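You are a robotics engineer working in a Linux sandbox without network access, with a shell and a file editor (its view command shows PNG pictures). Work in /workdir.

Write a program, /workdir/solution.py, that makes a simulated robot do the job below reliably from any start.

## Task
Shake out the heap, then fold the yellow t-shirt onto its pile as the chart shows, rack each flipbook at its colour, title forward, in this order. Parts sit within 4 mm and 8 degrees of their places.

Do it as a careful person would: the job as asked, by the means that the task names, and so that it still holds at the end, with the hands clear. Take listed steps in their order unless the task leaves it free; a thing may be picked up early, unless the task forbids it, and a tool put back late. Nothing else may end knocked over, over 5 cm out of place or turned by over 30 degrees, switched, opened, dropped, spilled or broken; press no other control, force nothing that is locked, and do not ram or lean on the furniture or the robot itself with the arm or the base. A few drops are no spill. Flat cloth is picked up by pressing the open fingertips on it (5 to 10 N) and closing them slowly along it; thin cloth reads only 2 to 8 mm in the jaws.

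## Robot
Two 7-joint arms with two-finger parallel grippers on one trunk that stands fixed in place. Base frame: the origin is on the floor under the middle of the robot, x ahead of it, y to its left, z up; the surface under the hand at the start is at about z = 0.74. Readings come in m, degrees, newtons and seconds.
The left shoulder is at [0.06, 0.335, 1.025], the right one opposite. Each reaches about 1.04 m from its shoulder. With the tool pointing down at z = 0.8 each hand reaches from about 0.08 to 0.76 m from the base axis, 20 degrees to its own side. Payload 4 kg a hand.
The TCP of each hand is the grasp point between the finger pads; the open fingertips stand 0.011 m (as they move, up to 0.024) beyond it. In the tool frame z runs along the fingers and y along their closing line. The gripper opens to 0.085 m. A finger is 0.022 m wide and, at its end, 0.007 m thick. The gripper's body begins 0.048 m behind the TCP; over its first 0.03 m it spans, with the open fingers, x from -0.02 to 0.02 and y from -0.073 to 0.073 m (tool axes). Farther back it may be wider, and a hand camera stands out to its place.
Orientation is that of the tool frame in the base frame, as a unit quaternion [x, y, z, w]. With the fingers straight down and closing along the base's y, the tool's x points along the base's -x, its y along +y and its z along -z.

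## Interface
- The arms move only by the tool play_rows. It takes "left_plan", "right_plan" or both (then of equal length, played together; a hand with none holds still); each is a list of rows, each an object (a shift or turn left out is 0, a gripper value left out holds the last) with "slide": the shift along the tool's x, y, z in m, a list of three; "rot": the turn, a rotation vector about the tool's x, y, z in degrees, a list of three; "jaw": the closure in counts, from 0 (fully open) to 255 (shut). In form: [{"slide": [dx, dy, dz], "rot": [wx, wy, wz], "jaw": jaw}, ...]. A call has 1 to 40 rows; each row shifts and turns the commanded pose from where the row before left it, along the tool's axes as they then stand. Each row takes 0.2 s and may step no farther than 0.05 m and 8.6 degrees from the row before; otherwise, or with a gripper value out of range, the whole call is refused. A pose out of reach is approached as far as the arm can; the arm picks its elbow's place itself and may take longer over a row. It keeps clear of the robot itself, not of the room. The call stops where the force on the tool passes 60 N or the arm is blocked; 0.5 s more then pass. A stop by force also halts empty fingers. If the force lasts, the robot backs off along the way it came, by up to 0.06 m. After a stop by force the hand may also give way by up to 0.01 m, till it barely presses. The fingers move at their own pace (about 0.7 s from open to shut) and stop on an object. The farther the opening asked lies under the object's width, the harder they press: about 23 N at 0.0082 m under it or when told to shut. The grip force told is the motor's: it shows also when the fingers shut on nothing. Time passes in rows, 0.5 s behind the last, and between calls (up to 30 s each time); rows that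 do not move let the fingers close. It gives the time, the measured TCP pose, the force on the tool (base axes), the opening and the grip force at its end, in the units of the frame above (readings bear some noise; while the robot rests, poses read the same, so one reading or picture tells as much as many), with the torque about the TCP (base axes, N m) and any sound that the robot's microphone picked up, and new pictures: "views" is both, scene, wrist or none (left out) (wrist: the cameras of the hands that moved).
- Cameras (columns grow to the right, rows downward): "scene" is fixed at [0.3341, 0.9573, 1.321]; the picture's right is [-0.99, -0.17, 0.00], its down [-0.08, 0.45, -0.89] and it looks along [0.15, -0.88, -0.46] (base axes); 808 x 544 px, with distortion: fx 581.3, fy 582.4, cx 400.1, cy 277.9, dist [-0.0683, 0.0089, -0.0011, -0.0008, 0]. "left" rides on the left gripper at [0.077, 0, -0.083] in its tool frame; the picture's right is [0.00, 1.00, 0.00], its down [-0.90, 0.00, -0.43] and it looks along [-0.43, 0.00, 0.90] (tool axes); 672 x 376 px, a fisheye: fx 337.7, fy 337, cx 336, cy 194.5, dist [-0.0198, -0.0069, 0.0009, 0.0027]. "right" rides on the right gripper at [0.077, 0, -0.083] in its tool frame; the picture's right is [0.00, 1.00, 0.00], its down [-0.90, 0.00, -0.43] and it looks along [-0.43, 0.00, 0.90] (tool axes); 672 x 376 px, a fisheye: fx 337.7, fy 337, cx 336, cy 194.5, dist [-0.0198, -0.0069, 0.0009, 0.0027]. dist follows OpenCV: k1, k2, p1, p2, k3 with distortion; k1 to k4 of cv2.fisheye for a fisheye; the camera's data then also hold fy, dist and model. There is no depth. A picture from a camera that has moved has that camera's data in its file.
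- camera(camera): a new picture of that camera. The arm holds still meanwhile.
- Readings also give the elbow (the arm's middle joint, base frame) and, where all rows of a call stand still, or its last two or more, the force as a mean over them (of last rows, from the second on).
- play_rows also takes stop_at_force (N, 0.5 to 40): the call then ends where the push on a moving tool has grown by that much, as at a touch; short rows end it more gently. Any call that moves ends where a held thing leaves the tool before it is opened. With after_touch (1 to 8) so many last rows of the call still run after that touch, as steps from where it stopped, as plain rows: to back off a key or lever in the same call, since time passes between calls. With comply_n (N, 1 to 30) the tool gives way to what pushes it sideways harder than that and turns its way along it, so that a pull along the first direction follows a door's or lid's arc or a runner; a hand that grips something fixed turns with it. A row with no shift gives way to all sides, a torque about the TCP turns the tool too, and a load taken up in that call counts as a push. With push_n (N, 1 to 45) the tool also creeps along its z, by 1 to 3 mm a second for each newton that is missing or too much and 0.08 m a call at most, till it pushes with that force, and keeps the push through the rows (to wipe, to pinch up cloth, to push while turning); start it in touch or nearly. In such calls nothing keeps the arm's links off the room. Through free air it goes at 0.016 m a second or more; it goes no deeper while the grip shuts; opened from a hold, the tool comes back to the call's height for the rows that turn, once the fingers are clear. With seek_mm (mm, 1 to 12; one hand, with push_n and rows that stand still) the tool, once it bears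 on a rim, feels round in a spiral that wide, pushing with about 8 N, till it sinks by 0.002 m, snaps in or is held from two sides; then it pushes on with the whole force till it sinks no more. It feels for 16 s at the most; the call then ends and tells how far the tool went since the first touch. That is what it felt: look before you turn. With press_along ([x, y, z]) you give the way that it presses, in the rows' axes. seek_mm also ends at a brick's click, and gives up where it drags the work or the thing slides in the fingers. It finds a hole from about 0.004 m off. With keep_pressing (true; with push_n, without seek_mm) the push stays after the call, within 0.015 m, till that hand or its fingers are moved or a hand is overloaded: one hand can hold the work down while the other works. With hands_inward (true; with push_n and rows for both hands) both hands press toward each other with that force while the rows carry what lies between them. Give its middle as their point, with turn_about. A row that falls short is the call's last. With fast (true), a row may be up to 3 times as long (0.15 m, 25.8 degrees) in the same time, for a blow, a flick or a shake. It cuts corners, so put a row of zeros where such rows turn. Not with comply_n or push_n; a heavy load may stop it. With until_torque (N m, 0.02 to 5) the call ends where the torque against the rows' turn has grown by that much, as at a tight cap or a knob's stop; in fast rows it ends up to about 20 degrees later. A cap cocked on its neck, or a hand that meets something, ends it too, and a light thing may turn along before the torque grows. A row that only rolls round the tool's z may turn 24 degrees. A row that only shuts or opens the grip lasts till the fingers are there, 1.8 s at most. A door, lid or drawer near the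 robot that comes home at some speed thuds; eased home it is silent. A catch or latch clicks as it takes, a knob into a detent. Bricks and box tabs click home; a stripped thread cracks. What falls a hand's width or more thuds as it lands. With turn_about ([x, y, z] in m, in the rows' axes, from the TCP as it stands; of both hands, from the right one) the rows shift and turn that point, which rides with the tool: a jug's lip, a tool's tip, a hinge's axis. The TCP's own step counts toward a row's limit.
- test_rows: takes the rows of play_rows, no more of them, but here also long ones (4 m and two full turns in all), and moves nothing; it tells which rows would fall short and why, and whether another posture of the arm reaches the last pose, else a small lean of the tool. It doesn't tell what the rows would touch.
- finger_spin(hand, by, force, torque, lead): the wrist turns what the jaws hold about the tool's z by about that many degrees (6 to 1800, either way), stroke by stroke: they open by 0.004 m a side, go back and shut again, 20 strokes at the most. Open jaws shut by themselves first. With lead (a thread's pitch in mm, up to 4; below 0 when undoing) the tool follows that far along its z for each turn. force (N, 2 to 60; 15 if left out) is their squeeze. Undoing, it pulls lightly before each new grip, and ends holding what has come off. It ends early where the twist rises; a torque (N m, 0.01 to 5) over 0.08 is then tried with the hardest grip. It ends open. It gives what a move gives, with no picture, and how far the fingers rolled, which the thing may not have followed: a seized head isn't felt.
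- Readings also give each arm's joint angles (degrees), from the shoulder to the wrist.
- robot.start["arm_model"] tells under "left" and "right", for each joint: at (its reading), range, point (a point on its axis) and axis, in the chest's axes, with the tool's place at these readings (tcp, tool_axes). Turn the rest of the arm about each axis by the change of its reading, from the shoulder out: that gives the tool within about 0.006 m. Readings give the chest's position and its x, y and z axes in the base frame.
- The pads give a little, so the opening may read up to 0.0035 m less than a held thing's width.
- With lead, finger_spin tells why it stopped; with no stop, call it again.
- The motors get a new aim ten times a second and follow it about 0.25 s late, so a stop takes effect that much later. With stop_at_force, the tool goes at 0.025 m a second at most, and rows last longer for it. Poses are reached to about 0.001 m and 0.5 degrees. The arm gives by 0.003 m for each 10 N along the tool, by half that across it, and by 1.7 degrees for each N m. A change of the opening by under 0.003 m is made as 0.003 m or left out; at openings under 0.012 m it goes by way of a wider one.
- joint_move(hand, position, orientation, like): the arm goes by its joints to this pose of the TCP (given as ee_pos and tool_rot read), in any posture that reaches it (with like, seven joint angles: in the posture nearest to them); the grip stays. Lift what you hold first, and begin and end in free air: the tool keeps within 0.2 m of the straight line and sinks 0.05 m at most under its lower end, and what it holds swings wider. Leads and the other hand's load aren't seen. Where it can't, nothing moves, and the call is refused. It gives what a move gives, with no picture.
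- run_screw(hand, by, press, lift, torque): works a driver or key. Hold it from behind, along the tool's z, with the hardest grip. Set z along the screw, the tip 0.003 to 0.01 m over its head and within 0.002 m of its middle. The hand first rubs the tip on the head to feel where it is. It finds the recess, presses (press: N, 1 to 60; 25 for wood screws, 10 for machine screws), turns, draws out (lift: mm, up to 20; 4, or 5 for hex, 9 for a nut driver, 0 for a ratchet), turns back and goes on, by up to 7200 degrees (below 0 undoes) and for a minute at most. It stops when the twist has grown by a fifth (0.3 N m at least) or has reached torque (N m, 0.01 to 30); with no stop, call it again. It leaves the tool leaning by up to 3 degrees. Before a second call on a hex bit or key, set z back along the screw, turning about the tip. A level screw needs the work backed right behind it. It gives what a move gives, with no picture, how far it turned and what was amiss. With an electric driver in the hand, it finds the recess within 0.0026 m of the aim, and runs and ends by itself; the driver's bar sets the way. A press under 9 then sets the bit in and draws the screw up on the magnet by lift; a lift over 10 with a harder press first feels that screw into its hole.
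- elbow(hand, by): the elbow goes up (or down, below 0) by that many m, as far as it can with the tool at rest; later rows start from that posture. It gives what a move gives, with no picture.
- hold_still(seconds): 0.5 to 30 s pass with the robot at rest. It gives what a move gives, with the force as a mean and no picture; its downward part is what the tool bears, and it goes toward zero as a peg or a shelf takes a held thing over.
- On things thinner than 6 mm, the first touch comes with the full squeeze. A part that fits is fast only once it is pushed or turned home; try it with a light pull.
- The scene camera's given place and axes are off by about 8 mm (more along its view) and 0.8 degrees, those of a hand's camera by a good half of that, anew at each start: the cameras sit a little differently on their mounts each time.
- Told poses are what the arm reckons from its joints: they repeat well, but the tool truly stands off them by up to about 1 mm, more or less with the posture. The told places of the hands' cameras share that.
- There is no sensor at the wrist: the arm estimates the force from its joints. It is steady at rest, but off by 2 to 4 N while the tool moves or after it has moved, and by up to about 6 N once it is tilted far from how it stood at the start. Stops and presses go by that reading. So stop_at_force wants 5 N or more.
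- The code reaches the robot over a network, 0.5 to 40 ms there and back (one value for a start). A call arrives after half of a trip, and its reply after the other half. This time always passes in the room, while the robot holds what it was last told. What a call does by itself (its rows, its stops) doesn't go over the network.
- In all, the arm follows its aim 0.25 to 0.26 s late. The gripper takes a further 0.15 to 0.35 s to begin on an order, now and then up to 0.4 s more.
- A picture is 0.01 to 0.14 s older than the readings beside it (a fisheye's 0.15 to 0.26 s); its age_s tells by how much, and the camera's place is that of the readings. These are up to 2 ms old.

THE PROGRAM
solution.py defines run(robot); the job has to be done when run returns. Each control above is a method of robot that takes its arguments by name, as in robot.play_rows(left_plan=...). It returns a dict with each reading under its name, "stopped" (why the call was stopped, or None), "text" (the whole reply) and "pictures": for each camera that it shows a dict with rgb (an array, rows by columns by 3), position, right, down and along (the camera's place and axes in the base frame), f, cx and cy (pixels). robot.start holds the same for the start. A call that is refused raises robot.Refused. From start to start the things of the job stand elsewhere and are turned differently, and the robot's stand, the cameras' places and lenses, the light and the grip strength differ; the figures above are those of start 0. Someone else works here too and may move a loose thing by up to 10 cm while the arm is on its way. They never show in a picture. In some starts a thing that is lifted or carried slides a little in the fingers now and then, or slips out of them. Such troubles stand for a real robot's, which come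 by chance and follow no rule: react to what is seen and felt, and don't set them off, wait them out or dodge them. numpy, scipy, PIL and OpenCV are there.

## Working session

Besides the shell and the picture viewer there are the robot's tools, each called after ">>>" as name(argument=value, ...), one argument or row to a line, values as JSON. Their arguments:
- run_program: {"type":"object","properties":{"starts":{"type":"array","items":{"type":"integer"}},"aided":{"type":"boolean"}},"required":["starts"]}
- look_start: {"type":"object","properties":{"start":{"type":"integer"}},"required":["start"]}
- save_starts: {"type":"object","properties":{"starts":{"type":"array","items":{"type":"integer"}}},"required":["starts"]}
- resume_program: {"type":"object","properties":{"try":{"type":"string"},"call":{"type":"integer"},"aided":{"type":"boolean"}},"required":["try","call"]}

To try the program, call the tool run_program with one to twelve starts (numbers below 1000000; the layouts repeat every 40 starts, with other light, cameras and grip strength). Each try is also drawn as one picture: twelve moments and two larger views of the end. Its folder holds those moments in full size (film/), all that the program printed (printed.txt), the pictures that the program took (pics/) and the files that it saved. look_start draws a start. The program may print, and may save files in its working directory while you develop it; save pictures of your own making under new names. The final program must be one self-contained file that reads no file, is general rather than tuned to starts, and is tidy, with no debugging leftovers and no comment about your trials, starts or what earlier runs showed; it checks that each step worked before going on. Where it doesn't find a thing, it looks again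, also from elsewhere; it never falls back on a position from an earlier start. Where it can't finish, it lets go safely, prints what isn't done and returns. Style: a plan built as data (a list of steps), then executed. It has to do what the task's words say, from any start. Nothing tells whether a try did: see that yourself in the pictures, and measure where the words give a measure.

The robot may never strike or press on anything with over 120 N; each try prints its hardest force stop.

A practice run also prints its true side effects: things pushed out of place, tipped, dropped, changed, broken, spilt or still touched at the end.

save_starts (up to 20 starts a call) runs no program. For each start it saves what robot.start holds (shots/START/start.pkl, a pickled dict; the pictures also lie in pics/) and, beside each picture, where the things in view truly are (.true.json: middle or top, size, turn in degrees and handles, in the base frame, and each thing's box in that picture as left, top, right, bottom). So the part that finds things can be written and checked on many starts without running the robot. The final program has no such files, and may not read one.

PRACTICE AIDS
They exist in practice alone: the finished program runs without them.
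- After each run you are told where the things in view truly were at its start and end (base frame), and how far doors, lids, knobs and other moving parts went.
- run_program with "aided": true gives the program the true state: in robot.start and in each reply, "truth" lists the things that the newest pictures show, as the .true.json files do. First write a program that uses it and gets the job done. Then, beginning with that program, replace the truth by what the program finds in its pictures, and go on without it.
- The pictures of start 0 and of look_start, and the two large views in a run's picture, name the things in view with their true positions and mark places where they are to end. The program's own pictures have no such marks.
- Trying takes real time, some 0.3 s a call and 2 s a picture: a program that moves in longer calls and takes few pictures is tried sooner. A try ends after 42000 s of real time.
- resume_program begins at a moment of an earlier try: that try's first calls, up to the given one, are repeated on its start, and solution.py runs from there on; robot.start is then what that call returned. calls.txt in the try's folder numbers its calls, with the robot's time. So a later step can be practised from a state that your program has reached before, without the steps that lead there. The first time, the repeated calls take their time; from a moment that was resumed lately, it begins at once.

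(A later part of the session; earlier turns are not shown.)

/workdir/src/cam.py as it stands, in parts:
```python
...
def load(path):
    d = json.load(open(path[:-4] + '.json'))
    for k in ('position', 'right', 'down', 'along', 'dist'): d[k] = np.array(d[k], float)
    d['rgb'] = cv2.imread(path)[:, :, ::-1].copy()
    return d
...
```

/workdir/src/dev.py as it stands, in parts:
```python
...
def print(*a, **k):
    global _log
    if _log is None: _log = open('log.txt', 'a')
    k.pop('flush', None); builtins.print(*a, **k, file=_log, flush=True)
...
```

```bash
cd /workdir; cat src/cam.py src/dev.py
```

```text
import numpy as np, cv2, json
def load(path):
    d = json.load(open(path[:-4] + '.json'))
    for k in ('position', 'right', 'down', 'along', 'dist'): d[k] = np.array(d[k], float)
    d['rgb'] = cv2.imread(path)[:, :, ::-1].copy()
    return d
def project(pic, P):
    Q = (np.asarray(P, float) - pic['position']) @ np.array([pic['right'], pic['down'], pic['along']]).T
    k = pic['dist']
    if pic['model'] == 'fisheye':
        r = np.hypot(Q[..., 0], Q[..., 1]) + 1e-9
        t = np.arctan2(r, Q[..., 2]); t2 = np.minimum(t, 1.4) ** 2
        s = t * (1 + t2 * (k[0] + t2 * (k[1] + t2 * (k[2] + t2 * k[3])))) / r
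        x, y = Q[..., 0] * s, Q[..., 1] * s
    else:
        z = np.maximum(Q[..., 2], 1e-3); a, b = Q[..., 0] / z, Q[..., 1] / z
        r2 = np.minimum(a * a + b * b, 1.5); s = 1 + r2 * (k[0] + r2 * (k[1] + r2 * k[4]))
        x = a * s + 2 * k[2] * a * b + k[3] * (r2 + 2 * a * a); y = b * s + k[2] * (r2 + 2 * b * b) + 2 * k[3] * a * b
    return np.stack([pic['cx'] + pic['f'] * x, pic['cy'] + pic['fy'] * y], -1)
def ortho(pic, cx, cy, hx, hy, z=0.74, res=0.001):
    """up = +x, left = +y"""
    X, Y = np.meshgrid(cx + hx - res * np.arange(int(2 * hx / res)), cy + hy - res * np.arange(int(2 * hy / res)), indexing='ij')
    uv = project(pic, np.stack([X, Y, np.full_like(X, z)], -1)).astype(np.float32)
    return cv2.remap(pic['rgb'], uv[..., 0], uv[..., 1], cv2.INTER_CUBIC)
def grid(im, cx, cy, hx, hy, res, step=0.05):
    im = im.copy()
    for x in np.arange(np.ceil((cx - hx) / step), np.floor((cx + hx) / step) + 1) * step:
        r = int(round((cx + hx - x) / res)); cv2.putText(im, '%.2f' % x, (0, r + 4), 0, 0.4, (255, 0, 0), 1)
        for y in np.arange(np.ceil((cy - hy) / step), np.floor((cy + hy) / step) + 1) * step:
            c = int(round((cy + hy - y) / res)); cv2.drawMarker(im, (c, r), (0, 0, 255), 0, 5, 1)
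    for y in np.arange(np.ceil((cy - hy) / step / 2), np.floor((cy + hy) / step / 2) + 1) * step * 2:
        c = int(round((cy + hy - y) / res)); cv2.putText(im, '%.2f' % y, (c - 16, 12), 0, 0.4, (255, 0, 0), 1)
    return im
def save(path, ims, cols):
    H = max(i.shape[0] for i in ims); W = max(i.shape[1] for i in ims)
    ims = [cv2.copyMakeBorder(i if i.ndim == 3 else cv2.cvtColor(i, cv2.COLOR_GRAY2RGB), 0, H - i.shape[0] + 2, 0, W - i.shape[1] + 2, 0) for i in ims]
    while len(ims) % cols: ims.append(np.zeros_like(ims[0]))
    cv2.imwrite(path, np.vstack([np.hstack(ims[r:r + cols]) for r in range(0, len(ims), cols)])[:, :, ::-1])
import numpy as np, cv2, time, os, pickle
from scipy.spatial.transform import Rotation as Rot
np.set_printoptions(precision=4, suppress=True, linewidth=160)
HANDS = ("left", "right")
DOWN = np.array([[-1.0, 0, 0], [0, 1.0, 0], [0, 0, -1.0]])
SH = {"left": np.array([0.06, 0.335, 1.025]), "right": np.array([0.06, -0.335, 1.025])}
TABLE = 0.74
def V(*a): return np.array(a, float)
def rz(d): return Rot.from_euler("z", d, degrees=True).as_matrix()
def tool(yaw=180.0, lean=0.0, toward=0.0):
    t = np.radians(toward)
    axis = np.array([np.sin(t), -np.cos(t), 0.0])
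    return Rot.from_rotvec(axis * np.radians(lean)).as_matrix() @ rz(yaw) @ DOWN
def jaw_for(w): return int(np.clip(round(255 * (1 - w / 0.085) * 0.9), 0, 255))
def azim(h, p): return np.degrees(np.arctan2(p[1] - SH[h][1], p[0] - SH[h][0]))

class Bot:
    def __init__(s, robot):
        s.r = robot; s.last = dict(robot.start); s.n = 0
    def pose(s, h):
        return np.array(s.last[h + "_ee_pos"], float), Rot.from_quat(s.last[h + "_tool_rot"]).as_matrix()
    def call(s, name, **kw):
        t = time.time()
        out = getattr(s.r, name)(**kw)
        s.last = {**s.last, **out}
        s.n += 1
        extra = {k: v for k, v in out.items() if not k.startswith(('left_', 'right_', 'chest', 'left j', 'right j')) and k not in ('text', 'truth', 'pictures', 'time', 'stopped', 'taken')}
        if name != 'camera': print(s.n, name, 't %.1f' % s.last['time'], 'real %.1f' % (time.time() - t), out.get('stopped') or '', extra or '', flush=True)
        return out
    def rep(s, hs=HANDS):
        for h in hs: print('    ', h, s.pose(h)[0], 'F', s.last[h + '_ft_force'], 'op', s.last[h + '_opening'], s.last[h + '_gripper_force'], 'q', np.round(s.last[h + '_joint angles']).astype(int).tolist())
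    def path(s, ways, step=0.04, turn=8.0, minrows=1, **kw):
        """ways: hand -> list of (p, R[, jaw]); equal length"""
        cur = {h: s.pose(h) for h in ways}
        plans = {h: [] for h in ways}
        for i in range(len(next(iter(ways.values())))):
            n = minrows
            for h in ways:
                p, R = ways[h][i][:2]
                n = max(n, int(np.ceil(np.linalg.norm(np.array(p) - cur[h][0]) / step - 1e-6)), int(np.ceil(np.degrees(Rot.from_matrix(cur[h][1].T @ R).magnitude()) / turn)))
            for h in ways:
                p, R = ways[h][i][:2]; p0, R0 = cur[h]
                w = Rot.from_matrix(R0.T @ R).as_rotvec() / n; d = (np.array(p) - p0) / n; Rk = R0
                for k in range(n):
                    row = {"slide": (Rk.T @ d).tolist(), "rot": np.degrees(w).tolist()}
                    if len(ways[h][i]) > 2 and ways[h][i][2] is not None: row["jaw"] = int(ways[h][i][2])
                    plans[h].append(row); Rk = Rk @ Rot.from_rotvec(w).as_matrix()
                cur[h] = (np.array(p, float), R)
        n = len(next(iter(plans.values())))
        for a in range(0, n, 40):
            out = s.call("play_rows", **{h + '_plan': v[a:a + 40] for h, v in plans.items()}, **kw)
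            if out.get('stopped'): break
        s.rep(list(ways))
        for h in ways:
            e = np.linalg.norm(s.pose(h)[0] - cur[h][0])
            if e > 0.004: print('     SHORT', h, e, cur[h][0])
        return out
    def move(s, goals, **kw): return s.path({h: [g] for h, g in goals.items()}, **kw)
    def jmove(s, h, p, R, like=None):
        kw = dict(hand=h, position=list(map(float, p)), orientation=Rot.from_matrix(R).as_quat().tolist())
        if like is not None: kw['like'] = like
        out = s.call('joint_move', **kw); s.rep([h]); return out
    def jaws(s, js, rows=1):
        out = s.call("play_rows", **{h + '_plan': [{'jaw': j}] * rows for h, j in js.items()}); s.rep(list(js)); return out
    def unwind(s):
        """roll both wrists to q7 near 0"""
        plans = {}
        for h in HANDS:
            q7 = s.last[h + '_joint angles'][6]
            sign = 1 if h == 'left' else -1
            plans[h + '_plan'] = [{'rot': [0, 0, -sign * q7 / 8]}] * 8
        s.call('play_rows', **plans); s.rep()
    def snap(s, cam):
        out = s.call("camera", camera=cam)
        return out["pictures"][cam]
    def shirt(s):
        for t in s.last.get('truth') or []:
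            if t['name'] == 'yellow t-shirt':
                print('     TRUTH', {k: v for k, v in t.items() if k not in ('name', 'box')}); return t

import builtins
_log = None
def print(*a, **k):
    global _log
    if _log is None: _log = open('log.txt', 'a')
    k.pop('flush', None); builtins.print(*a, **k, file=_log, flush=True)
def start_no(): return int(os.getcwd().split('start')[-1].split('_')[0])
def unit(v): v = np.array(v, float); return v / np.linalg.norm(v)
def dirn(a): return V(np.cos(np.radians(a)), np.sin(np.radians(a)), 0)
CAM_P = V(0.077, 0, -0.083)
CAM_R = np.array([[0, 1, 0], [-0.9034, 0, -0.4288], [-0.4288, 0, 0.9034]]).T
def aim(pos, target, right):
    a = unit(np.array(target) - pos); r = unit(right - a * (a @ right)); d = np.cross(a, r)
    R = np.array([r, d, a]).T @ CAM_R.T
    return pos - R @ CAM_P, R
def wrist_d(h, p, R): return np.linalg.norm(p - 0.3095 * R[:, 2] - SH[h])
def facing(az, lean): return tool(180 + az, lean, az)
def reach(h, p, az=None, least=0, dmax=0.69):
    az = azim(h, p) if az is None else az
    for l in range(least, 80):
        if wrist_d(h, p, facing(az, l)) < dmax: break
    return facing(az, l)
def like(h, p):
    a = azim(h, p); return [-a if h == 'left' else a, 20, 0, 85, 0, 75, 0]
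def tip_drop(R, L): return -R[2, 2] * L + 0.011 * abs(R[2, 0])
def pinch(b, goals, j0=130, force=7, rows=8, z=TABLE):
    """goals: hand -> (xy of finger tips, R)"""
    def tcp(xy, R, up): 
        p = V(xy[0], xy[1], 0) - R[:, 2] * 0.02; p[2] = z + tip_drop(R, 0.021) + up; return p
    b.path({h: [(tcp(xy, R, 0.06), R, j0), (tcp(xy, R, 0.004), R)] for h, (xy, R) in goals.items()})
    plans = {h + '_plan': [{'jaw': j0}] * 2 + [{'jaw': int(j)} for j in np.linspace(j0, 255, rows + 1)[1:]] for h in goals}
    kw = {}
    R = next(iter(goals.values()))[1]
    if R[2, 2] > -0.9: kw['press_along'] = (R.T @ V(0, 0, -1)).tolist()
    b.call('play_rows', push_n=force, **plans, **kw); b.rep(list(goals))

from cam import project, ortho
def cloth_mask(pic, a, res=0.002, z=0.743):
    im = cv2.GaussianBlur(ortho(pic, *a, z=z, res=res).astype(np.float32) + 4, (0, 0), 0.7)
    y = np.log(np.sqrt(im[..., 0] * im[..., 1]) / im[..., 2])
    lum = im.sum(2); tab = np.median(y[(lum > 250) & (y < 0.6) & (y > 0.05)])
    m = ((y > tab + 0.38) & (lum > 70)).astype(np.uint8)
    return cv2.morphologyEx(m, cv2.MORPH_OPEN, np.ones((3, 3), np.uint8))
def outline(pic, a, near, res=0.002):
    m = cloth_mask(pic, a, res)
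    cs = [c[:, 0] for c in cv2.findContours(m, cv2.RETR_EXTERNAL, cv2.CHAIN_APPROX_NONE)[0] if cv2.contourArea(c) * res * res > 0.004]
    cs = [np.stack([a[0] + a[2] - c[:, 1] * res, a[1] + a[3] - c[:, 0] * res], 1) for c in cs]
    return min(cs, key=lambda c: np.linalg.norm(c.mean(0) - near[:2]))
def pinch2(b, goals, v=0, z=TABLE):
    j0, force, rows, slide = [(150, 7, 8, 0), (150, 7, 1, 0), (150, 7, 8, 1), (175, 7, 3, 0), (150, 10, 4, 1), (120, 7, 3, 0)][v]
    def tcp(xy, R, up): 
        p = V(xy[0], xy[1], 0) - R[:, 2] * 0.022; p[2] = z + tip_drop(R, 0.022) + up; return p
    b.path({h: [(tcp(xy, R, 0.07), R, j0), (tcp(xy, R, 0.004), R)] for h, (xy, R) in goals.items()}, step=0.048)
    plans = {h + '_plan': [{'jaw': j0}] * 2 + [{'jaw': int(j), 'slide': [0.0002 * slide * (-1) ** i, 0, 0]} for i, j in enumerate(np.linspace(j0, 255, rows + 1)[1:])] for h in goals}
    b.call('play_rows', push_n=force, **plans); b.rep(list(goals))

def tcp_at(xy, R, up, z=TABLE):
    p = V(xy[0], xy[1], 0) - R[:, 2] * 0.022; p[2] = z + tip_drop(R, 0.022) + up; return p
def pinch3(b, goals, j0=170, force=7, z=TABLE, still=2, hover=0.06):
    b.path({h: [(tcp_at(xy, R, hover, z), R, j0), (tcp_at(xy, R, 0.004, z), R)] for h, (xy, R) in goals.items()}, step=0.048)
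    b.call('play_rows', push_n=force, **{h + '_plan': [{'jaw': j0}] * still + [{'jaw': 255}] for h in goals}); b.rep(list(goals))
def two(b, ws, **kw): return b.path({'left': [w[0] for w in ws], 'right': [w[1] for w in ws]}, **kw)
def look(b, W, h='right', z=0.56, name=None):
    o = 'left' if h == 'right' else 'right'; sg = 1 if o == 'left' else -1
    va = aim(V(W[0] - 0.04, W[1] - 0.02, TABLE + z), V(W[0] - 0.04, W[1], TABLE), V(0, -1, 0))
    up = lambda h: (b.pose(h)[0] + V(0, 0, 0.12), b.pose(h)[1])
    b.path({o: [up(o), (V(W[0] - 0.05, W[1] + sg * 0.36, 1.08), facing(0, 20), 0)], h: [up(h), (*va, 0)]}, step=0.1, turn=16, fast=True)
    pic = b.snap(h); b.shirt()
    import cam
    a = (W[0], W[1], 0.3, 0.33)
    cam.save((name or 'look%d' % b.n) + '.png', [cam.grid(ortho(pic, *a, z=0.745, res=0.001), *a, 0.001, 0.05)], 1)
    return pic
def run_no(): return int(os.path.basename(os.getcwd()).split('_')[0])
def pinch4(b, goals, j0=175, up=0.0035, z=TABLE, hover=0.05):
    b.path({h: [(tcp_at(xy, R, hover, z), R, j0), (tcp_at(xy, R, 0.012, z), R), (tcp_at(xy, R, up, z), R)] for h, (xy, R) in goals.items()}, step=0.048)
    b.call('play_rows', **{h + '_plan': [{'jaw': 255}] for h in goals}); b.rep(list(goals))
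def pinch5(b, goals, j0=175, up=0.0018, z=TABLE, hover=0.05):
    pinch4(b, goals, j0, up, z, hover)
    for j in (150, 120):
        bad = {h: g for h, g in goals.items() if b.last[h + '_opening'] < 0.0009}
        if not bad: return True
        b.move({h: (tcp_at(xy, R, 0.015, z), R, j) for h, (xy, R) in bad.items()})
        pinch3(b, bad, j0=j, force=8, z=z, hover=0.015)
    return all(b.last[h + '_opening'] >= 0.0009 for h in goals)
```

```bash
cd /workdir; cat runs/008_start7/solution.py; echo ------------; cat runs/009_start47/solution.py; echo -----------; cat runs/019_start47/solution.py
```

```text
import sys; sys.path.insert(0,'/workdir/src')
from dev import *
from dev import print
def run(robot):
    b = Bot(robot); S = start_no()
    v = {7: 0, 47: 1, 87: 2, 39: 3, 79: 4, 6: 5, 46: 1, 32: 2}[S]
    T = {t['name']: t for t in robot.start['truth']}
    h = T['yellow t-shirt']; c = V(*h['centre']); k = V(*T['sales rack board']['centre'])
    W = V(k[0] + 0.08, k[1] - 0.335, TABLE)
    sl, sr, neck = V(*h['own_corners'][2]), V(*h['own_corners'][3]), V(*h['neck'])
    pl = V(W[0] - 0.05, W[1] + 0.33, 1.1); pr = V(W[0] + 0.05, W[1] - 0.25, 1.05)
    b.jmove('left', pl, tool(180, 25, 0), like('left', pl))
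    b.jmove('right', pr, tool(180, 25, 0), like('right', pr))
    gl = sl + 0.3 * (neck - sl); gl += 0.008 * unit(gl - c)
    Rr = reach('right', gl + V(0, 0, .02), az=-20, least=15)
    b.move({'right': (gl + V(0, 0, 0.16) - 0.03 * Rr[:, 2], Rr, 150)})
    pinch2(b, {'right': (gl, Rr)}, v)
    b.move({'right': (b.pose('right')[0] + V(0, 0, 0.02), Rr)})
    b.jaws({'right': 255})
    top = W + V(0.1, -0.05, 0.58); Rt = facing(azim('right', top), 55); dn = V(0, 0, -0.05)
    b.path({'right': [(gl + V(0, 0, 0.25), Rr), (top, Rt)]}, step=0.048)
    b.path({'right': [(top - dn * 1.5, Rt), (top - dn * 1.5, Rt), (top + dn, Rt), (top + dn, Rt)] * 2}, step=0.14, fast=True)
    b.shirt()
    e0 = W + V(0.1, 0.16, 0.50); e1 = W + V(0.14, -0.30, 0.06); R1 = reach('right', e1, least=15)
    b.path({'right': [(e0, facing(azim('right', e0), 50)), (e1 + V(0, 0.1, 0.05), R1), (e1, R1)]}, step=0.04)
    view = aim(W + V(0.1, 0.12, 0.42), W + V(0.1, 0.05, 0), V(0, -1, 0))
    b.move({'left': view}, step=0.048)
    pic = b.snap('left'); b.shirt()
    o = outline(pic, (W[0] + 0.1, W[1], 0.3, 0.35), W)
    tip = o[np.argmax(np.linalg.norm(o - e1[:2], axis=1))]
    loc = o[np.linalg.norm(o - tip, axis=1) < 0.05]
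    g = tip + 0.024 * unit(loc.mean(0) - tip); print('tip', tip, g)
    g = V(*g, TABLE); Rl = reach('left', g + V(0, 0, .02), least=10)
    pinch2(b, {'left': (g, Rl)}, v)
    p1, p2 = b.pose('left')[0], b.pose('right')[0]
    d = np.linalg.norm(p1 - p2) / 2 + 0.005; print('half', d)
    Rl2, Rr2 = facing(-10, 35), facing(10, 35)
    def both(x, z, Ra=Rl2, Rb=Rr2): return (W + V(x, d, z), Ra), (W + V(x, -d, z), Rb)
    def two(ws, **kw): b.path({'left': [w[0] for w in ws], 'right': [w[1] for w in ws]}, **kw)
    two([((p1 + V(0, 0, 0.12), Rl), (p2 + V(0, 0, 0.1), R1)), both(0.2, 0.42)], step=0.048)
    b.snap('left'); b.shirt()
    two([both(0.2, 0.5), both(0.2, 0.5), both(0.2, 0.4), both(0.2, 0.4)] * 2, step=0.14, fast=True)
    two([both(0.24, 0.33), both(-0.05, 0.08, facing(-10, 15), facing(10, 15)), both(-0.12, 0.04, facing(-10, 10), facing(10, 10))])
    b.jaws({'left': 120, 'right': 120})
    b.move({'left': (b.pose('left')[0] + V(0, 0.1, 0.3), facing(0, 25)), 'right': aim(W + V(0.02, -0.02, 0.55), W + V(0.02, 0, 0), V(0, -1, 0))}, jaw=None) if 0 else None
    va = aim(W + V(0.0, -0.02, 0.58), W + V(0.0, 0, 0), V(0, -1, 0))
    b.path({'left': [(b.pose('left')[0] + V(0, 0, 0.1), b.pose('left')[1]), (W + V(-0.05, 0.4, 0.35), facing(0, 25), 0)], 'right': [(b.pose('right')[0] + V(0, 0, 0.1), b.pose('right')[1]), (*va, 0)]}, step=0.048)
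    b.snap('right'); b.shirt()
    b.call('hold_still', seconds=1)
------------
import sys; sys.path.insert(0,'/workdir/src')
from dev import *
from dev import print
def run(robot):
    b = Bot(robot); S = start_no(); print('wall', time.time())
    if S == 47:
        W = V(0.50, -0.08, TABLE)
        gl, gr = V(0.673, 0.028, TABLE), V(0.656, -0.235, TABLE)
        Rl, Rr = facing(-5, 15), facing(-5, 15)
        two(b, [((gl + V(-0.05, 0.03, 0.25), Rl, 170), (gr + V(0, 0, 0.2), Rr, 170))], step=0.1, turn=16, fast=True)
        pinch3(b, {'left': (gl, Rl), 'right': (gr, Rr)})
        d = np.linalg.norm(gl - gr) / 2 + 0.003
        def both(x, z, l): return (tcp_at((x, W[1] + d), facing(0, l), z), facing(0, l)), (tcp_at((x, W[1] - d), facing(0, l), z), facing(0, l))
        two(b, [both(0.62, 0.12, 15), both(0.45, 0.46, 30)], step=0.048)
        two(b, [both(0.45, 0.52, 35), both(0.45, 0.52, 35), both(0.45, 0.45, 35), both(0.45, 0.45, 35)], step=0.14, fast=True)
        two(b, [both(0.30, 0.42, 30), both(0.62, 0.07, 20), both(0.715, 0.006, 20)], step=0.045)
    else:
        W = V(0.47, 0.075, TABLE)
        gl, gr = V(0.627, 0.06, TABLE), V(0.47, -0.138, TABLE)
        Rl, Rr = facing(-38, 10), facing(-38, 0)
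        two(b, [((gl + V(-0.05, 0.03, 0.25), Rl, 170), (gr + V(0, 0, 0.2), Rr, 170))], step=0.1, turn=16, fast=True)
        pinch3(b, {'left': (gl, Rl), 'right': (gr, Rr)}, z=TABLE + 0.006, still=4)
        d = np.linalg.norm(gl - gr) / 2 + 0.003
        def both(x, z, l): return (tcp_at((x, W[1] + d), facing(0, l), z), facing(0, l)), (tcp_at((x, W[1] - d), facing(0, l), z), facing(0, l))
        two(b, [((b.pose('left')[0] + V(-0.03, 0.02, 0.12), Rl), (b.pose('right')[0] + V(-0.03, 0.02, 0.12), Rr)), both(0.6, 0.44, 30)], step=0.048)
        two(b, [both(0.6, 0.50, 35), both(0.6, 0.50, 35), both(0.6, 0.43, 35), both(0.6, 0.43, 35)], step=0.14, fast=True)
        two(b, [both(0.70, 0.38, 35), both(0.38, 0.07, 0), both(0.28, 0.006, 0)], step=0.045)
    b.jaws({'left': 160, 'right': 160})
    look(b, W)
    print('wall', time.time())
-----------
import sys; sys.path.insert(0,'/workdir/src')
from dev import *
from dev import print
import cam
W = V(0.52, -0.08, TABLE); cy = -0.080
def E(a, d): return Rot.from_euler(a, d, degrees=True).as_matrix()
def watch(b, h, name, c=W, z=0.75, hw=0.27):
    pic = b.snap(h); b.shirt(); a = (c[0], c[1], hw, hw)
    cam.save(name + '.png', [cam.grid(ortho(pic, *a, z=z, res=hw / 250), *a, hw / 250, 0.05)], 1)
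    m = cloth_mask(pic, (c[0], c[1], 0.26, 0.22), z=0.75)
    cs = cv2.findContours(m, cv2.RETR_EXTERNAL, cv2.CHAIN_APPROX_NONE)[0]; o = max(cs, key=cv2.contourArea)[:, 0]
    return np.stack([c[0] + 0.26 - o[:, 1] * 0.002, c[1] + 0.22 - o[:, 0] * 0.002], 1)
def edge(o, x, sg): return (sg * (o[np.abs(o[:, 0] - x) < 0.012, 1] - cy)).max()
def perch(h):
    sg = 1 if h == 'left' else -1
    return aim(V(W[0] - 0.05, W[1] + sg * 0.26, TABLE + 0.5), V(W[0] - 0.02, W[1], TABLE), V(0, -1, 0))
def fold(b, h, x, u0, u1, sg, lean, height, up=0.0018):
    R = facing(0, lean); g = V(x, cy + sg * u0, TABLE)
    b.move({h: (tcp_at(g, R, 0.12), R, 175)}, step=0.12, turn=20, fast=True)
    if not pinch5(b, {h: (g, R)}, up=up): return
    ways = []
    for th in (30, 60, 90, 120, 150, 180):
        t = np.radians(th); y = cy + sg * ((u0 + u1) / 2 + (u0 - u1) / 2 * np.cos(t))
        Rk = E('x', sg * 10 * th / 180) @ R
        ways.append((tcp_at((x, y), Rk, height * np.sin(t) + 0.018 * th / 180), Rk))
    b.path({h: ways}, step=0.045)
    b.snap(h)
    b.jaws({h: 185})
    p, R = b.pose(h)
    b.path({h: [(p + V(0, -sg * 0.02, 0.015), R), (p + V(0, -sg * 0.02, 0.1), R), (p + V(0, sg * 0.14, 0.2), facing(0, lean))]}, step=0.1, turn=16, fast=True)
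def run(robot):
    b = Bot(robot); print('wall', time.time())
    for h, o_, sg, y0, u1 in (('left', 'right', 1, 0.102, 0.022), ('right', 'left', -1, -0.269, 0.0)):
        b.move({o_: (*perch(o_), 0)}, step=0.12, turn=20, fast=True)
        fold(b, h, 0.435, sg * (y0 - cy), u1, sg, 3, 0.07)
        o = watch(b, o_, 'a' + h)
        ue = edge(o, 0.705, sg); print('edges', [round(edge(o, x, sg), 3) for x in (0.36, 0.43, 0.53, 0.62, 0.705)])
        uf = min(2 * ue - 0.153 + 0.008, ue - 0.008)
        fold(b, h, 0.708, uf, 0.012, sg, 20, 0.025, 0.003)
        o = watch(b, o_, 'b' + h); print('edges', [round(edge(o, x, sg), 3) for x in (0.36, 0.43, 0.53, 0.62, 0.705)])
    xh = o[np.abs(o[:, 1] - cy) < 0.07, 0].max() - 0.009
    def ori(sg, az, lean, toward): return tool(180 + sg * az, lean, sg * toward)
    goals = {h: (V(xh - 0.004, cy + sg * (edge(o, xh - 0.015, sg) - 0.014), TABLE), ori(sg, -45, 28, -45)) for h, sg in (('left', 1), ('right', -1))}
    b.move({h: (tcp_at(g, R, 0.12), R, 160) for h, (g, R) in goals.items()}, step=0.12, turn=20, fast=True)
    if not pinch5(b, goals, j0=160, up=0.003): return
    x0, x1 = xh - 0.004, 0.385; r = (x0 - x1) / 2; ws = []
    for th in (25, 50, 75, 100, 125, 150, 165, 180):
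        t = np.radians(th); f = th / 180; x = (x0 + x1) / 2 + r * np.cos(t); z = 0.8 * r * np.sin(t) + 0.03 * f
        ws.append([(tcp_at((x, goals[h][0][1]), ori(sg, -45 - 75 * f, 28, -45 - 40 * min(1, 1.5 * f)), z), ori(sg, -45 - 75 * f, 28, -45 - 40 * min(1, 1.5 * f))) for h, sg in (('left', 1), ('right', -1))])
    two(b, ws, step=0.048, turn=8.4)
    b.snap('scene')
    b.jaws({'left': 185, 'right': 185})
    va = aim(V(0.42, cy - 0.02, TABLE + 0.40), V(0.42, cy, TABLE), V(0, -1, 0))
    up = lambda h, d: (b.pose(h)[0] + d, b.pose(h)[1])
    b.path({'left': [up('left', V(-0.02, 0.01, 0.02)), up('left', V(-0.02, 0.1, 0.14)), (V(0.45, 0.26, 1.08), facing(-40, 20))], 'right': [up('right', V(-0.02, -0.01, 0.02)), up('right', V(-0.02, -0.02, 0.14)), (*va, 0)]}, step=0.12, turn=20, fast=True)
    o = watch(b, 'right', 'c', V(0.42, cy), 0.76, 0.17); b.snap('scene')
    def ori(sg, side, fwd, yaw=0): return rz(yaw) @ E('y', -fwd) @ E('x', -sg * side) @ facing(-sg * 90, 0)
    xf = o[:, 0].max(); G = []
    for sg in (1, -1):
        y = cy + sg * (edge(o, xf - 0.035, sg) - 0.026); G.append(V(o[np.abs(o[:, 1] - y) < 0.01, 0].max() - 0.011, y, TABLE))
    gl, gr = G; print('corners', gl, gr)
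    Rl, Rr = ori(1, 28, 0), ori(-1, 24, 0)
    two(b, [((tcp_at(gl, Rl, 0.14), Rl, 140), (tcp_at(gr, Rr, 0.14), Rr, 140))], step=0.12, turn=20, fast=True)
    two(b, [((tcp_at(gl, Rl, 0.03), Rl), (tcp_at(gr, Rr, 0.03), Rr)), ((tcp_at(gl, Rl, 0.004), Rl), (tcp_at(gr, Rr, 0.004), Rr))], step=0.04)
    b.jaws({'left': 255, 'right': 255})
    half = np.linalg.norm(gl - gr) / 2 + 0.001; C = (gl + gr) / 2
    def both(c, z, yaw, sl=28, fwd=0):
        n = dirn(yaw + 90); A, B = ori(1, sl, fwd, yaw), ori(-1, 24, fwd, yaw)
        return (tcp_at(c + half * n, A, z), A), (tcp_at(c - half * n, B, z), B)
    P = V(0.418, -0.429, 0.791); ax = dirn(5); H = 0.051
    two(b, [both(C - V(0.03, 0, 0), 0.08, 2), both(C - V(0.10, 0, 0), 0.17, 2), both(C - V(0.13, 0, 0), 0.29, 2)] + [both(P + 0.14 * ax, 0.30, 5, 45, 20)] * 2, step=0.045)
    b.snap('scene'); b.shirt()
    two(b, [both(P + 0.14 * ax, H + 0.21, 5, 45, 20), both(P + 0.09 * ax, H + 0.155, 5, 40, 15), both(P - 0.05 * ax, H + 0.045, 5, 30, 5), both(P - 0.094 * ax, H + 0.014, 5)], step=0.035)
    b.jaws({'left': 160, 'right': 160})
    va = aim(P + V(0, 0, 0.36), P, V(0, -1, 0))
    b.path({'left': [up('left', V(-0.005, 0.04, 0.08)), (V(0.42, 0.05, 1.08), facing(-30, 20))], 'right': [up('right', V(-0.005, -0.03, 0.08)), (*va, 0)]}, step=0.1, turn=20, fast=True)
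    watch(b, 'right', 'd', P, 0.81, 0.17); b.snap('scene')
    print('wall', time.time())
```

```bash
cd /workdir; cut -c1-230 runs/019_start47/log.txt | tail -75; ls runs/019_start47 runs/019_start47/pics; python3 -c "
import pickle
s=pickle.load(open('shots/7/start.pkl','rb'))
print(s.keys())
import json
print(json.dumps(s['arm_model']))
for k,v in s['pictures'].items(): print(k,{a:(b if a!='rgb' else b.shape) for a,b in v.items()})
"
```

```text
21 play_rows t 110.3 real 28.1  
     right [ 0.4349 -0.2683  0.7675] F [-0.9, 2.1, 9.7] op 0.0024 23.1 q [11, 36, 2, 122, -2, 20, -7]
22 play_rows t 112.6 real 67.6  
     right [ 0.4322 -0.0767  0.7758] F [-1.0, -0.8, 1.2] op 0.0024 23.2 q [49, 43, 12, 101, 2, 40, -41]
     SHORT right 0.004729673915385629 [ 0.4338 -0.0762  0.7802]
24 play_rows t 114.0 real 39.9  
     right [ 0.4322 -0.0769  0.7761] F [-0.7, -1.2, 0.8] op 0.0231 0.0 q [48, 43, 12, 102, 2, 40, -41]
25 play_rows t 116.3 real 42.5  
     right [ 0.4333 -0.2163  0.9758] F [0.0, 0.5, 0.8] op 0.0236 0.0 q [30, 14, 15, 105, -3, 59, -14]
     TRUTH {'centre': [0.51, -0.083, 0.748], 'corners': [[0.319, -0.158, 0.746], [0.701, -0.232, 0.75], [0.733, -0.013, 0.742], [0.324, 0.008, 0.748]], 'top_z': 0.776, 'own_corners': [[0.7, -0.073, 0.749], [0.701, -0.232, 0.75], [
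edges [np.float64(0.092), np.float64(0.09), np.float64(0.094), np.float64(0.112), np.float64(0.148)]
27 play_rows t 118.3 real 6.9  
     right [ 0.7002 -0.221   0.8858] F [0.7, -0.2, -0.1] op 0.0264 0.1 q [19, 42, 13, 80, -8, 39, -6]
28 play_rows t 120.4 real 33.0  
     right [ 0.7011 -0.2195  0.7677] F [0.8, 1.1, 4.1] op 0.0264 0.0 q [17, 52, 10, 85, -10, 24, -4]
29 play_rows t 122.1 real 38.5  
     right [ 0.7008 -0.2194  0.7678] F [0.2, 1.5, 3.2] op 0.0027 22.7 q [17, 52, 10, 85, -10, 24, -4]
30 play_rows t 123.9 real 38.3  
     right [ 0.7008 -0.0889  0.7808] F [-1.0, -0.5, 1.6] op 0.0027 23.1 q [41, 59, 26, 69, -7, 41, -23]
32 play_rows t 125.0 real 22.0  
     right [ 0.7001 -0.0881  0.7813] F [0.6, 0.2, 0.8] op 0.024 0.0 q [41, 59, 26, 69, -7, 41, -23]
33 play_rows t 127.2 real 27.1  
     right [ 0.7    -0.2272  0.9791] F [1.5, 0.6, 1.6] op 0.024 0.1 q [22, 36, 21, 73, -12, 53, -1]
     TRUTH {'centre': [0.51, -0.079, 0.749], 'corners': [[0.324, 0.008, 0.747], [0.319, -0.158, 0.746], [0.736, -0.146, 0.744], [0.732, -0.01, 0.753]], 'top_z': 0.775, 'own_corners': [[0.705, -0.068, 0.749], [0.703, -0.091, 0.76],
edges [np.float64(0.092), np.float64(0.09), np.float64(0.092), np.float64(0.09), np.float64(0.076)]
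35 play_rows t 129.9 real 9.3  
     left [ 0.7161 -0.0108  0.8844] F [0.4, -0.3, 0.5] op 0.0325 0.0 q [11, 53, -27, 66, 19, 39, 10]
     right [ 0.7163 -0.15    0.8864] F [2.3, -0.5, 0.6] op 0.032 0.0 q [-6, 47, -26, 78, 5, 35, 33]
36 play_rows t 131.3 real 14.2  
     left [ 0.7168 -0.0135  0.7696] F [0.6, 0.5, 5.3] op 0.0325 0.3 q [12, 62, -24, 70, 20, 25, 9]
     right [ 0.716  -0.1494  0.7691] F [2.1, 0.5, 4.2] op 0.032 0.0 q [-5, 57, -24, 82, 7, 21, 35]
37 play_rows t 132.6 real 34.8  
     left [ 0.716  -0.0145  0.77  ] F [0.6, -1.6, 4.9] op 0.0024 22.9 q [12, 62, -24, 70, 20, 25, 9]
     right [ 0.7158 -0.1484  0.7699] F [0.9, 1.1, 5.4] op 0.0024 22.3 q [-5, 57, -24, 82, 7, 21, 35]
38 play_rows t 136.7 real 116.4  
     left [ 0.3845 -0.0077  0.7933] F [0.9, -0.2, 0.2] op 0.0024 22.5 q [5, 45, -39, 120, 38, 6, 52]
     right [ 0.386  -0.1549  0.7933] F [1.5, 0.0, 0.1] op 0.0024 23.0 q [-28, 46, -47, 130, 28, 10, 86]
40 play_rows t 138.6 real 46.9  
     left [ 0.3843 -0.0077  0.7923] F [-1.6, 0.9, 1.7] op 0.0231 0.1 q [4, 45, -39, 120, 38, 6, 52]
     right [ 0.385  -0.1542  0.7932] F [1.8, -1.2, 1.1] op 0.0236 0.1 q [-28, 46, -47, 130, 28, 10, 86]
41 play_rows t 143.1 real 29.7  
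     left [0.4493 0.2601 1.0806] F [-0.1, -1.1, 1.0] op 0.0231 0.0 q [-74, 11, -84, 102, 0, 59, 32]
     right [ 0.3851 -0.0942  1.0317] F [0.4, -1.2, 0.3] op 0.0848 0.1 q [-96, -3, -139, 113, 19, 46, -55]
     TRUTH {'centre': [0.445, -0.079, 0.754], 'corners': [[0.329, 0.01, 0.749], [0.32, -0.156, 0.747], [0.537, -0.177, 0.749], [0.545, 0.015, 0.764]], 'top_z': 0.785, 'own_corners': [[0.372, -0.025, 0.753], [0.384, -0.107, 0.757],
corners [ 0.537 -0.01   0.74 ] [ 0.531 -0.158  0.74 ]
44 play_rows t 148.3 real 13.3  
     left [0.537  0.0011 0.9035] F [1.3, -0.6, 0.3] op 0.0384 0.0 q [-11, 54, -63, 86, 30, 48, 41]
     right [ 0.5315 -0.1666  0.9054] F [1.7, -0.3, 1.5] op 0.0384 0.1 q [-164, -34, -158, 95, -42, 62, 116]
45 play_rows t 149.7 real 14.2  
     left [0.5377 0.0004 0.7724] F [0.2, 2.1, 7.6] op 0.0388 0.6 q [-8, 64, -53, 92, 38, 32, 40]
     right [ 0.5318 -0.167   0.7698] F [2.2, -2.0, 7.9] op 0.0388 1.8 q [-154, -52, -141, 100, -67, 61, 140]
46 play_rows t 151.0 real 42.4  
     left [ 0.5372 -0.0011  0.7735] F [-2.3, -0.2, 12.0] op 0.0065 22.7 q [-8, 64, -53, 92, 38, 32, 40]
     right [ 0.5316 -0.1676  0.7711] F [0.7, -2.1, 6.3] op 0.0071 22.8 q [-154, -52, -141, 100, -67, 61, 140]
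47 play_rows t 155.5 real 129.8  {'right hand out of reach, approached as far as the arm can': 'row 17 (row 17: joint 1, 6 at its end (1 is at the shoulder); short by 0.041 m and 2.0 degrees)'}
     left [ 0.5458 -0.3269  1.0556] F [0.3, 0.5, 0.8] op 0.006 22.9 q [29, 51, -49, 58, 41, 37, 21]
     right [ 0.5419 -0.4624  1.06  ] F [1.0, -0.5, 1.4] op 0.0068 23.0 q [-175, -50, -90, 78, -73, 117, 167]
     SHORT left 0.006510461257527377 [ 0.5443 -0.327   1.0619]
     SHORT right 0.041994386846623294 [ 0.5579 -0.5011  1.0631]
     TRUTH {'centre': [0.551, -0.393, 0.946], 'corners': [[0.511, -0.465, 0.891], [0.562, -0.47, 0.852], [0.599, -0.316, 0.834], [0.514, -0.312, 0.893]], 'top_z': 1.061, 'own_corners': [[0.544, -0.333, 0.873], [0.55, -0.437, 0.88]
49 play_rows t 157.1 real 35.0  {'right hand out of reach, approached as far as the arm can': 'row 1 (row 1: joint 1, 6 at its end (1 is at the shoulder); short by 0.025 m and 1.0 degrees)'}
     left [ 0.5455 -0.3276  1.0375] F [0.9, 0.3, 1.4] op 0.0056 22.3 q [29, 52, -48, 61, 42, 33, 20]
     right [ 0.5422 -0.4635  1.0582] F [0.8, 0.1, 1.6] op 0.0068 22.9 q [-175, -50, -90, 78, -73, 117, 167]
     SHORT left 0.30996688009965484 [ 0.3169 -0.3521  0.8296]
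     SHORT right 0.3160415438481455 [ 0.3317 -0.5209  0.8296]
50 play_rows t 158.2 real 18.5  
     left [ 0.5453 -0.3274  1.038 ] F [0.9, 0.7, 1.4] op 0.032 0.1 q [29, 52, -48, 61, 42, 33, 20]
     right [ 0.5422 -0.4636  1.0582] F [0.9, 0.1, 1.8] op 0.0316 0.0 q [-175, -50, -90, 78, -73, 117, 167]
51 play_rows t 158.9 real 10.1  {'right hand out of reach, approached as far as the arm can': 'row 1 (row 1: joint 1, 6 at its end (1 is at the shoulder); short by 0.08 m and 0.0 degrees)'}
     left [ 0.5416 -0.2877  1.116 ] F [0.9, -0.2, 0.5] op 0.0316 0.0 q [24, 46, -55, 60, 39, 41, 23]
     right [ 0.5414 -0.465   1.063 ] F [2.6, -0.1, 0.4] op 0.0316 0.0 q [-175, -49, -90, 78, -73, 117, 167]
     SHORT left 0.3607268357081297 [0.42 0.05 1.08]
     SHORT right 0.16267067817526304 [ 0.384 -0.429  1.043]
     TRUTH {'centre': [0.577, -0.4, 0.773], 'corners': [[0.47, -0.359, 0.802], [0.554, -0.532, 0.758], [0.668, -0.397, 0.762], [0.584, -0.279, 0.77]], 'top_z': 0.821, 'own_corners': [[0.515, -0.345, 0.783], [0.565, -0.501, 0.772],
wall 1798738353.3981204
runs/019_start47:
aleft.png
aright.png
bleft.png
bright.png
c.png
calls.txt
d.png
film
film.png
log.txt
pics
printed.txt
solution.py

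runs/019_start47/pics:
045_right.json
045_right.png
052_left.json
052_left.png
056_right.json
056_right.png
062_left.json
062_left.png
065_right.json
065_right.png
073_right.json
073_right.png
076_left.json
076_left.png
082_right.json
082_right.png
086_left.json
086_left.png
092_scene.json
092_scene.png
095_right.json
095_right.png
096_scene.json
096_scene.png
102_scene.json
102_scene.png
106_right.json
106_right.png
107_scene.json
107_scene.png
dict_keys(['stopped', 'text', 'time', 'left_ee_pos', 'left_tool_rot', 'left_ft_force', 'left_torque', 'left_opening', 'left_gripper_force', 'left_joint angles', 'left_elbow', 'right_ee_pos', 'right_tool_rot', 'right_ft_force', 'right_torque', 'right_opening', 'right_gripper_force', 'right_joint angles', 'right_elbow', 'chest position', 'chest axes', 'pictures', 'arm_model'])
{"left": {"at": [-17.28, 27.63, -48.57, 84.35, 20.84, 77.38, 147.31], "range": [[-175.0, 175.0], [-126.0, 126.0], [-175.0, 175.0], [2.0, 145.0], [-175.0, 175.0], [-117.0, 117.0], [-175.0, 175.0]], "point": [[0.06, 0.33, -0.1284], [0.0584, 0.3351, 0.0], [0.1497, 0.3702, 0.1864], [0.24, 0.3939, 0.375], [0.4086, 0.2791, 0.3318], [0.4957, 0.2233, 0.3086], [0.4956, 0.223, 0.1412]], "axis": [[0.0, 0.0, -1.0], [-0.2971, 0.9548, 0.0], [0.4428, 0.1378, 0.886], [0.4377, 0.8292, -0.3477], [0.8224, -0.5255, -0.2181], [0.5384, 0.8427, -0.0006], [0.0, -0.0007, -1.0]], "slides": [false, false, false, false, false, false, false], "tcp": [0.4956, 0.2229, -0.0009], "tool_axes": [[-1.0, -0.002, 0.0], [-0.002, 1.0, -0.0007], [0.0, -0.0007, -1.0]]}, "right": {"at": [10.66, 19.43, -25.74, 80.04, 8.39, 82.38, 143.76], "range": [[-175.0, 175.0], [-126.0, 126.0], [-175.0, 175.0], [2.0, 145.0], [-175.0, 175.0], [-117.0, 117.0], [-175.0, 175.0]], "point": [[0.06, -0.33, -0.1284], [0.061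, -0.3353, 0.0], [0.1309, -0.3286, 0.1984], [0.1961, -0.3105, 0.3977], [0.3591, -0.1832, 0.3711], [0.4437, -0.121, 0.3572], [0.4437, -0.1209, 0.1897]], "axis": [[0.0, 0.0, 1.0], [-0.185, 0.9827, 0.0], [-0.3268, -0.0615, -0.9431], [-0.5691, 0.8095, 0.1444], [-0.7996, -0.5858, 0.132], [-0.591, 0.8067, -0.0002], [-0.0006, -0.0002, 1.0]], "slides": [false, false, false, false, false, false, false], "tcp": [0.4438, -0.1208, 0.0477], "tool_axes": [[-1.0, 0.0002, -0.0006], [0.0002, 1.0, 0.0002], [0.0006, 0.0002, -1.0]]}}
scene {'position': array([ 0.0289, -0.8352,  1.2728]), 'right': array([ 0.8711, -0.4912,  0.    ]), 'down': array([-0.1901, -0.3372, -0.9221]), 'along': array([ 0.4529,  0.8032, -0.3871]), 'f': 593.2, 'cx': 400.1, 'cy': 277.9, 'fy': 594.3, 'dist': array([-0.0683,  0.0089, -0.0011, -0.0008,  0.    ]), 'model': 'radial', 'age_s': 0.101, 'rgb': (544, 808, 3)}
right {'position': array([ 0.3675, -0.1215,  1.1553]), 'right': array([ 5.e-04,  1.e+00, -3.e-04]), 'down': array([ 9.027e-01, -4.000e-04,  4.302e-01]), 'along': array([ 4.302e-01, -5.000e-04, -9.027e-01]), 'f': 337.7, 'cx': 336.0, 'cy': 194.5, 'fy': 337.0, 'dist': array([-0.0198, -0.0069,  0.0009,  0.0027]), 'model': 'fisheye', 'age_s': 0.178, 'rgb': (376, 672, 3)}
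left {'position': array([0.4184, 0.2221, 1.1069]), 'right': array([-1.6e-03,  1.0e+00, -9.0e-04]), 'down': array([0.903 , 0.0018, 0.4296]), 'along': array([ 4.296e-01, -1.000e-04, -9.030e-01]), 'f': 337.7, 'cx': 336.0, 'cy': 194.5, 'fy': 337.0, 'dist': array([-0.0198, -0.0069,  0.0009,  0.0027]), 'model': 'fisheye', 'age_s': 0.21, 'rgb': (376, 672, 3)}
```

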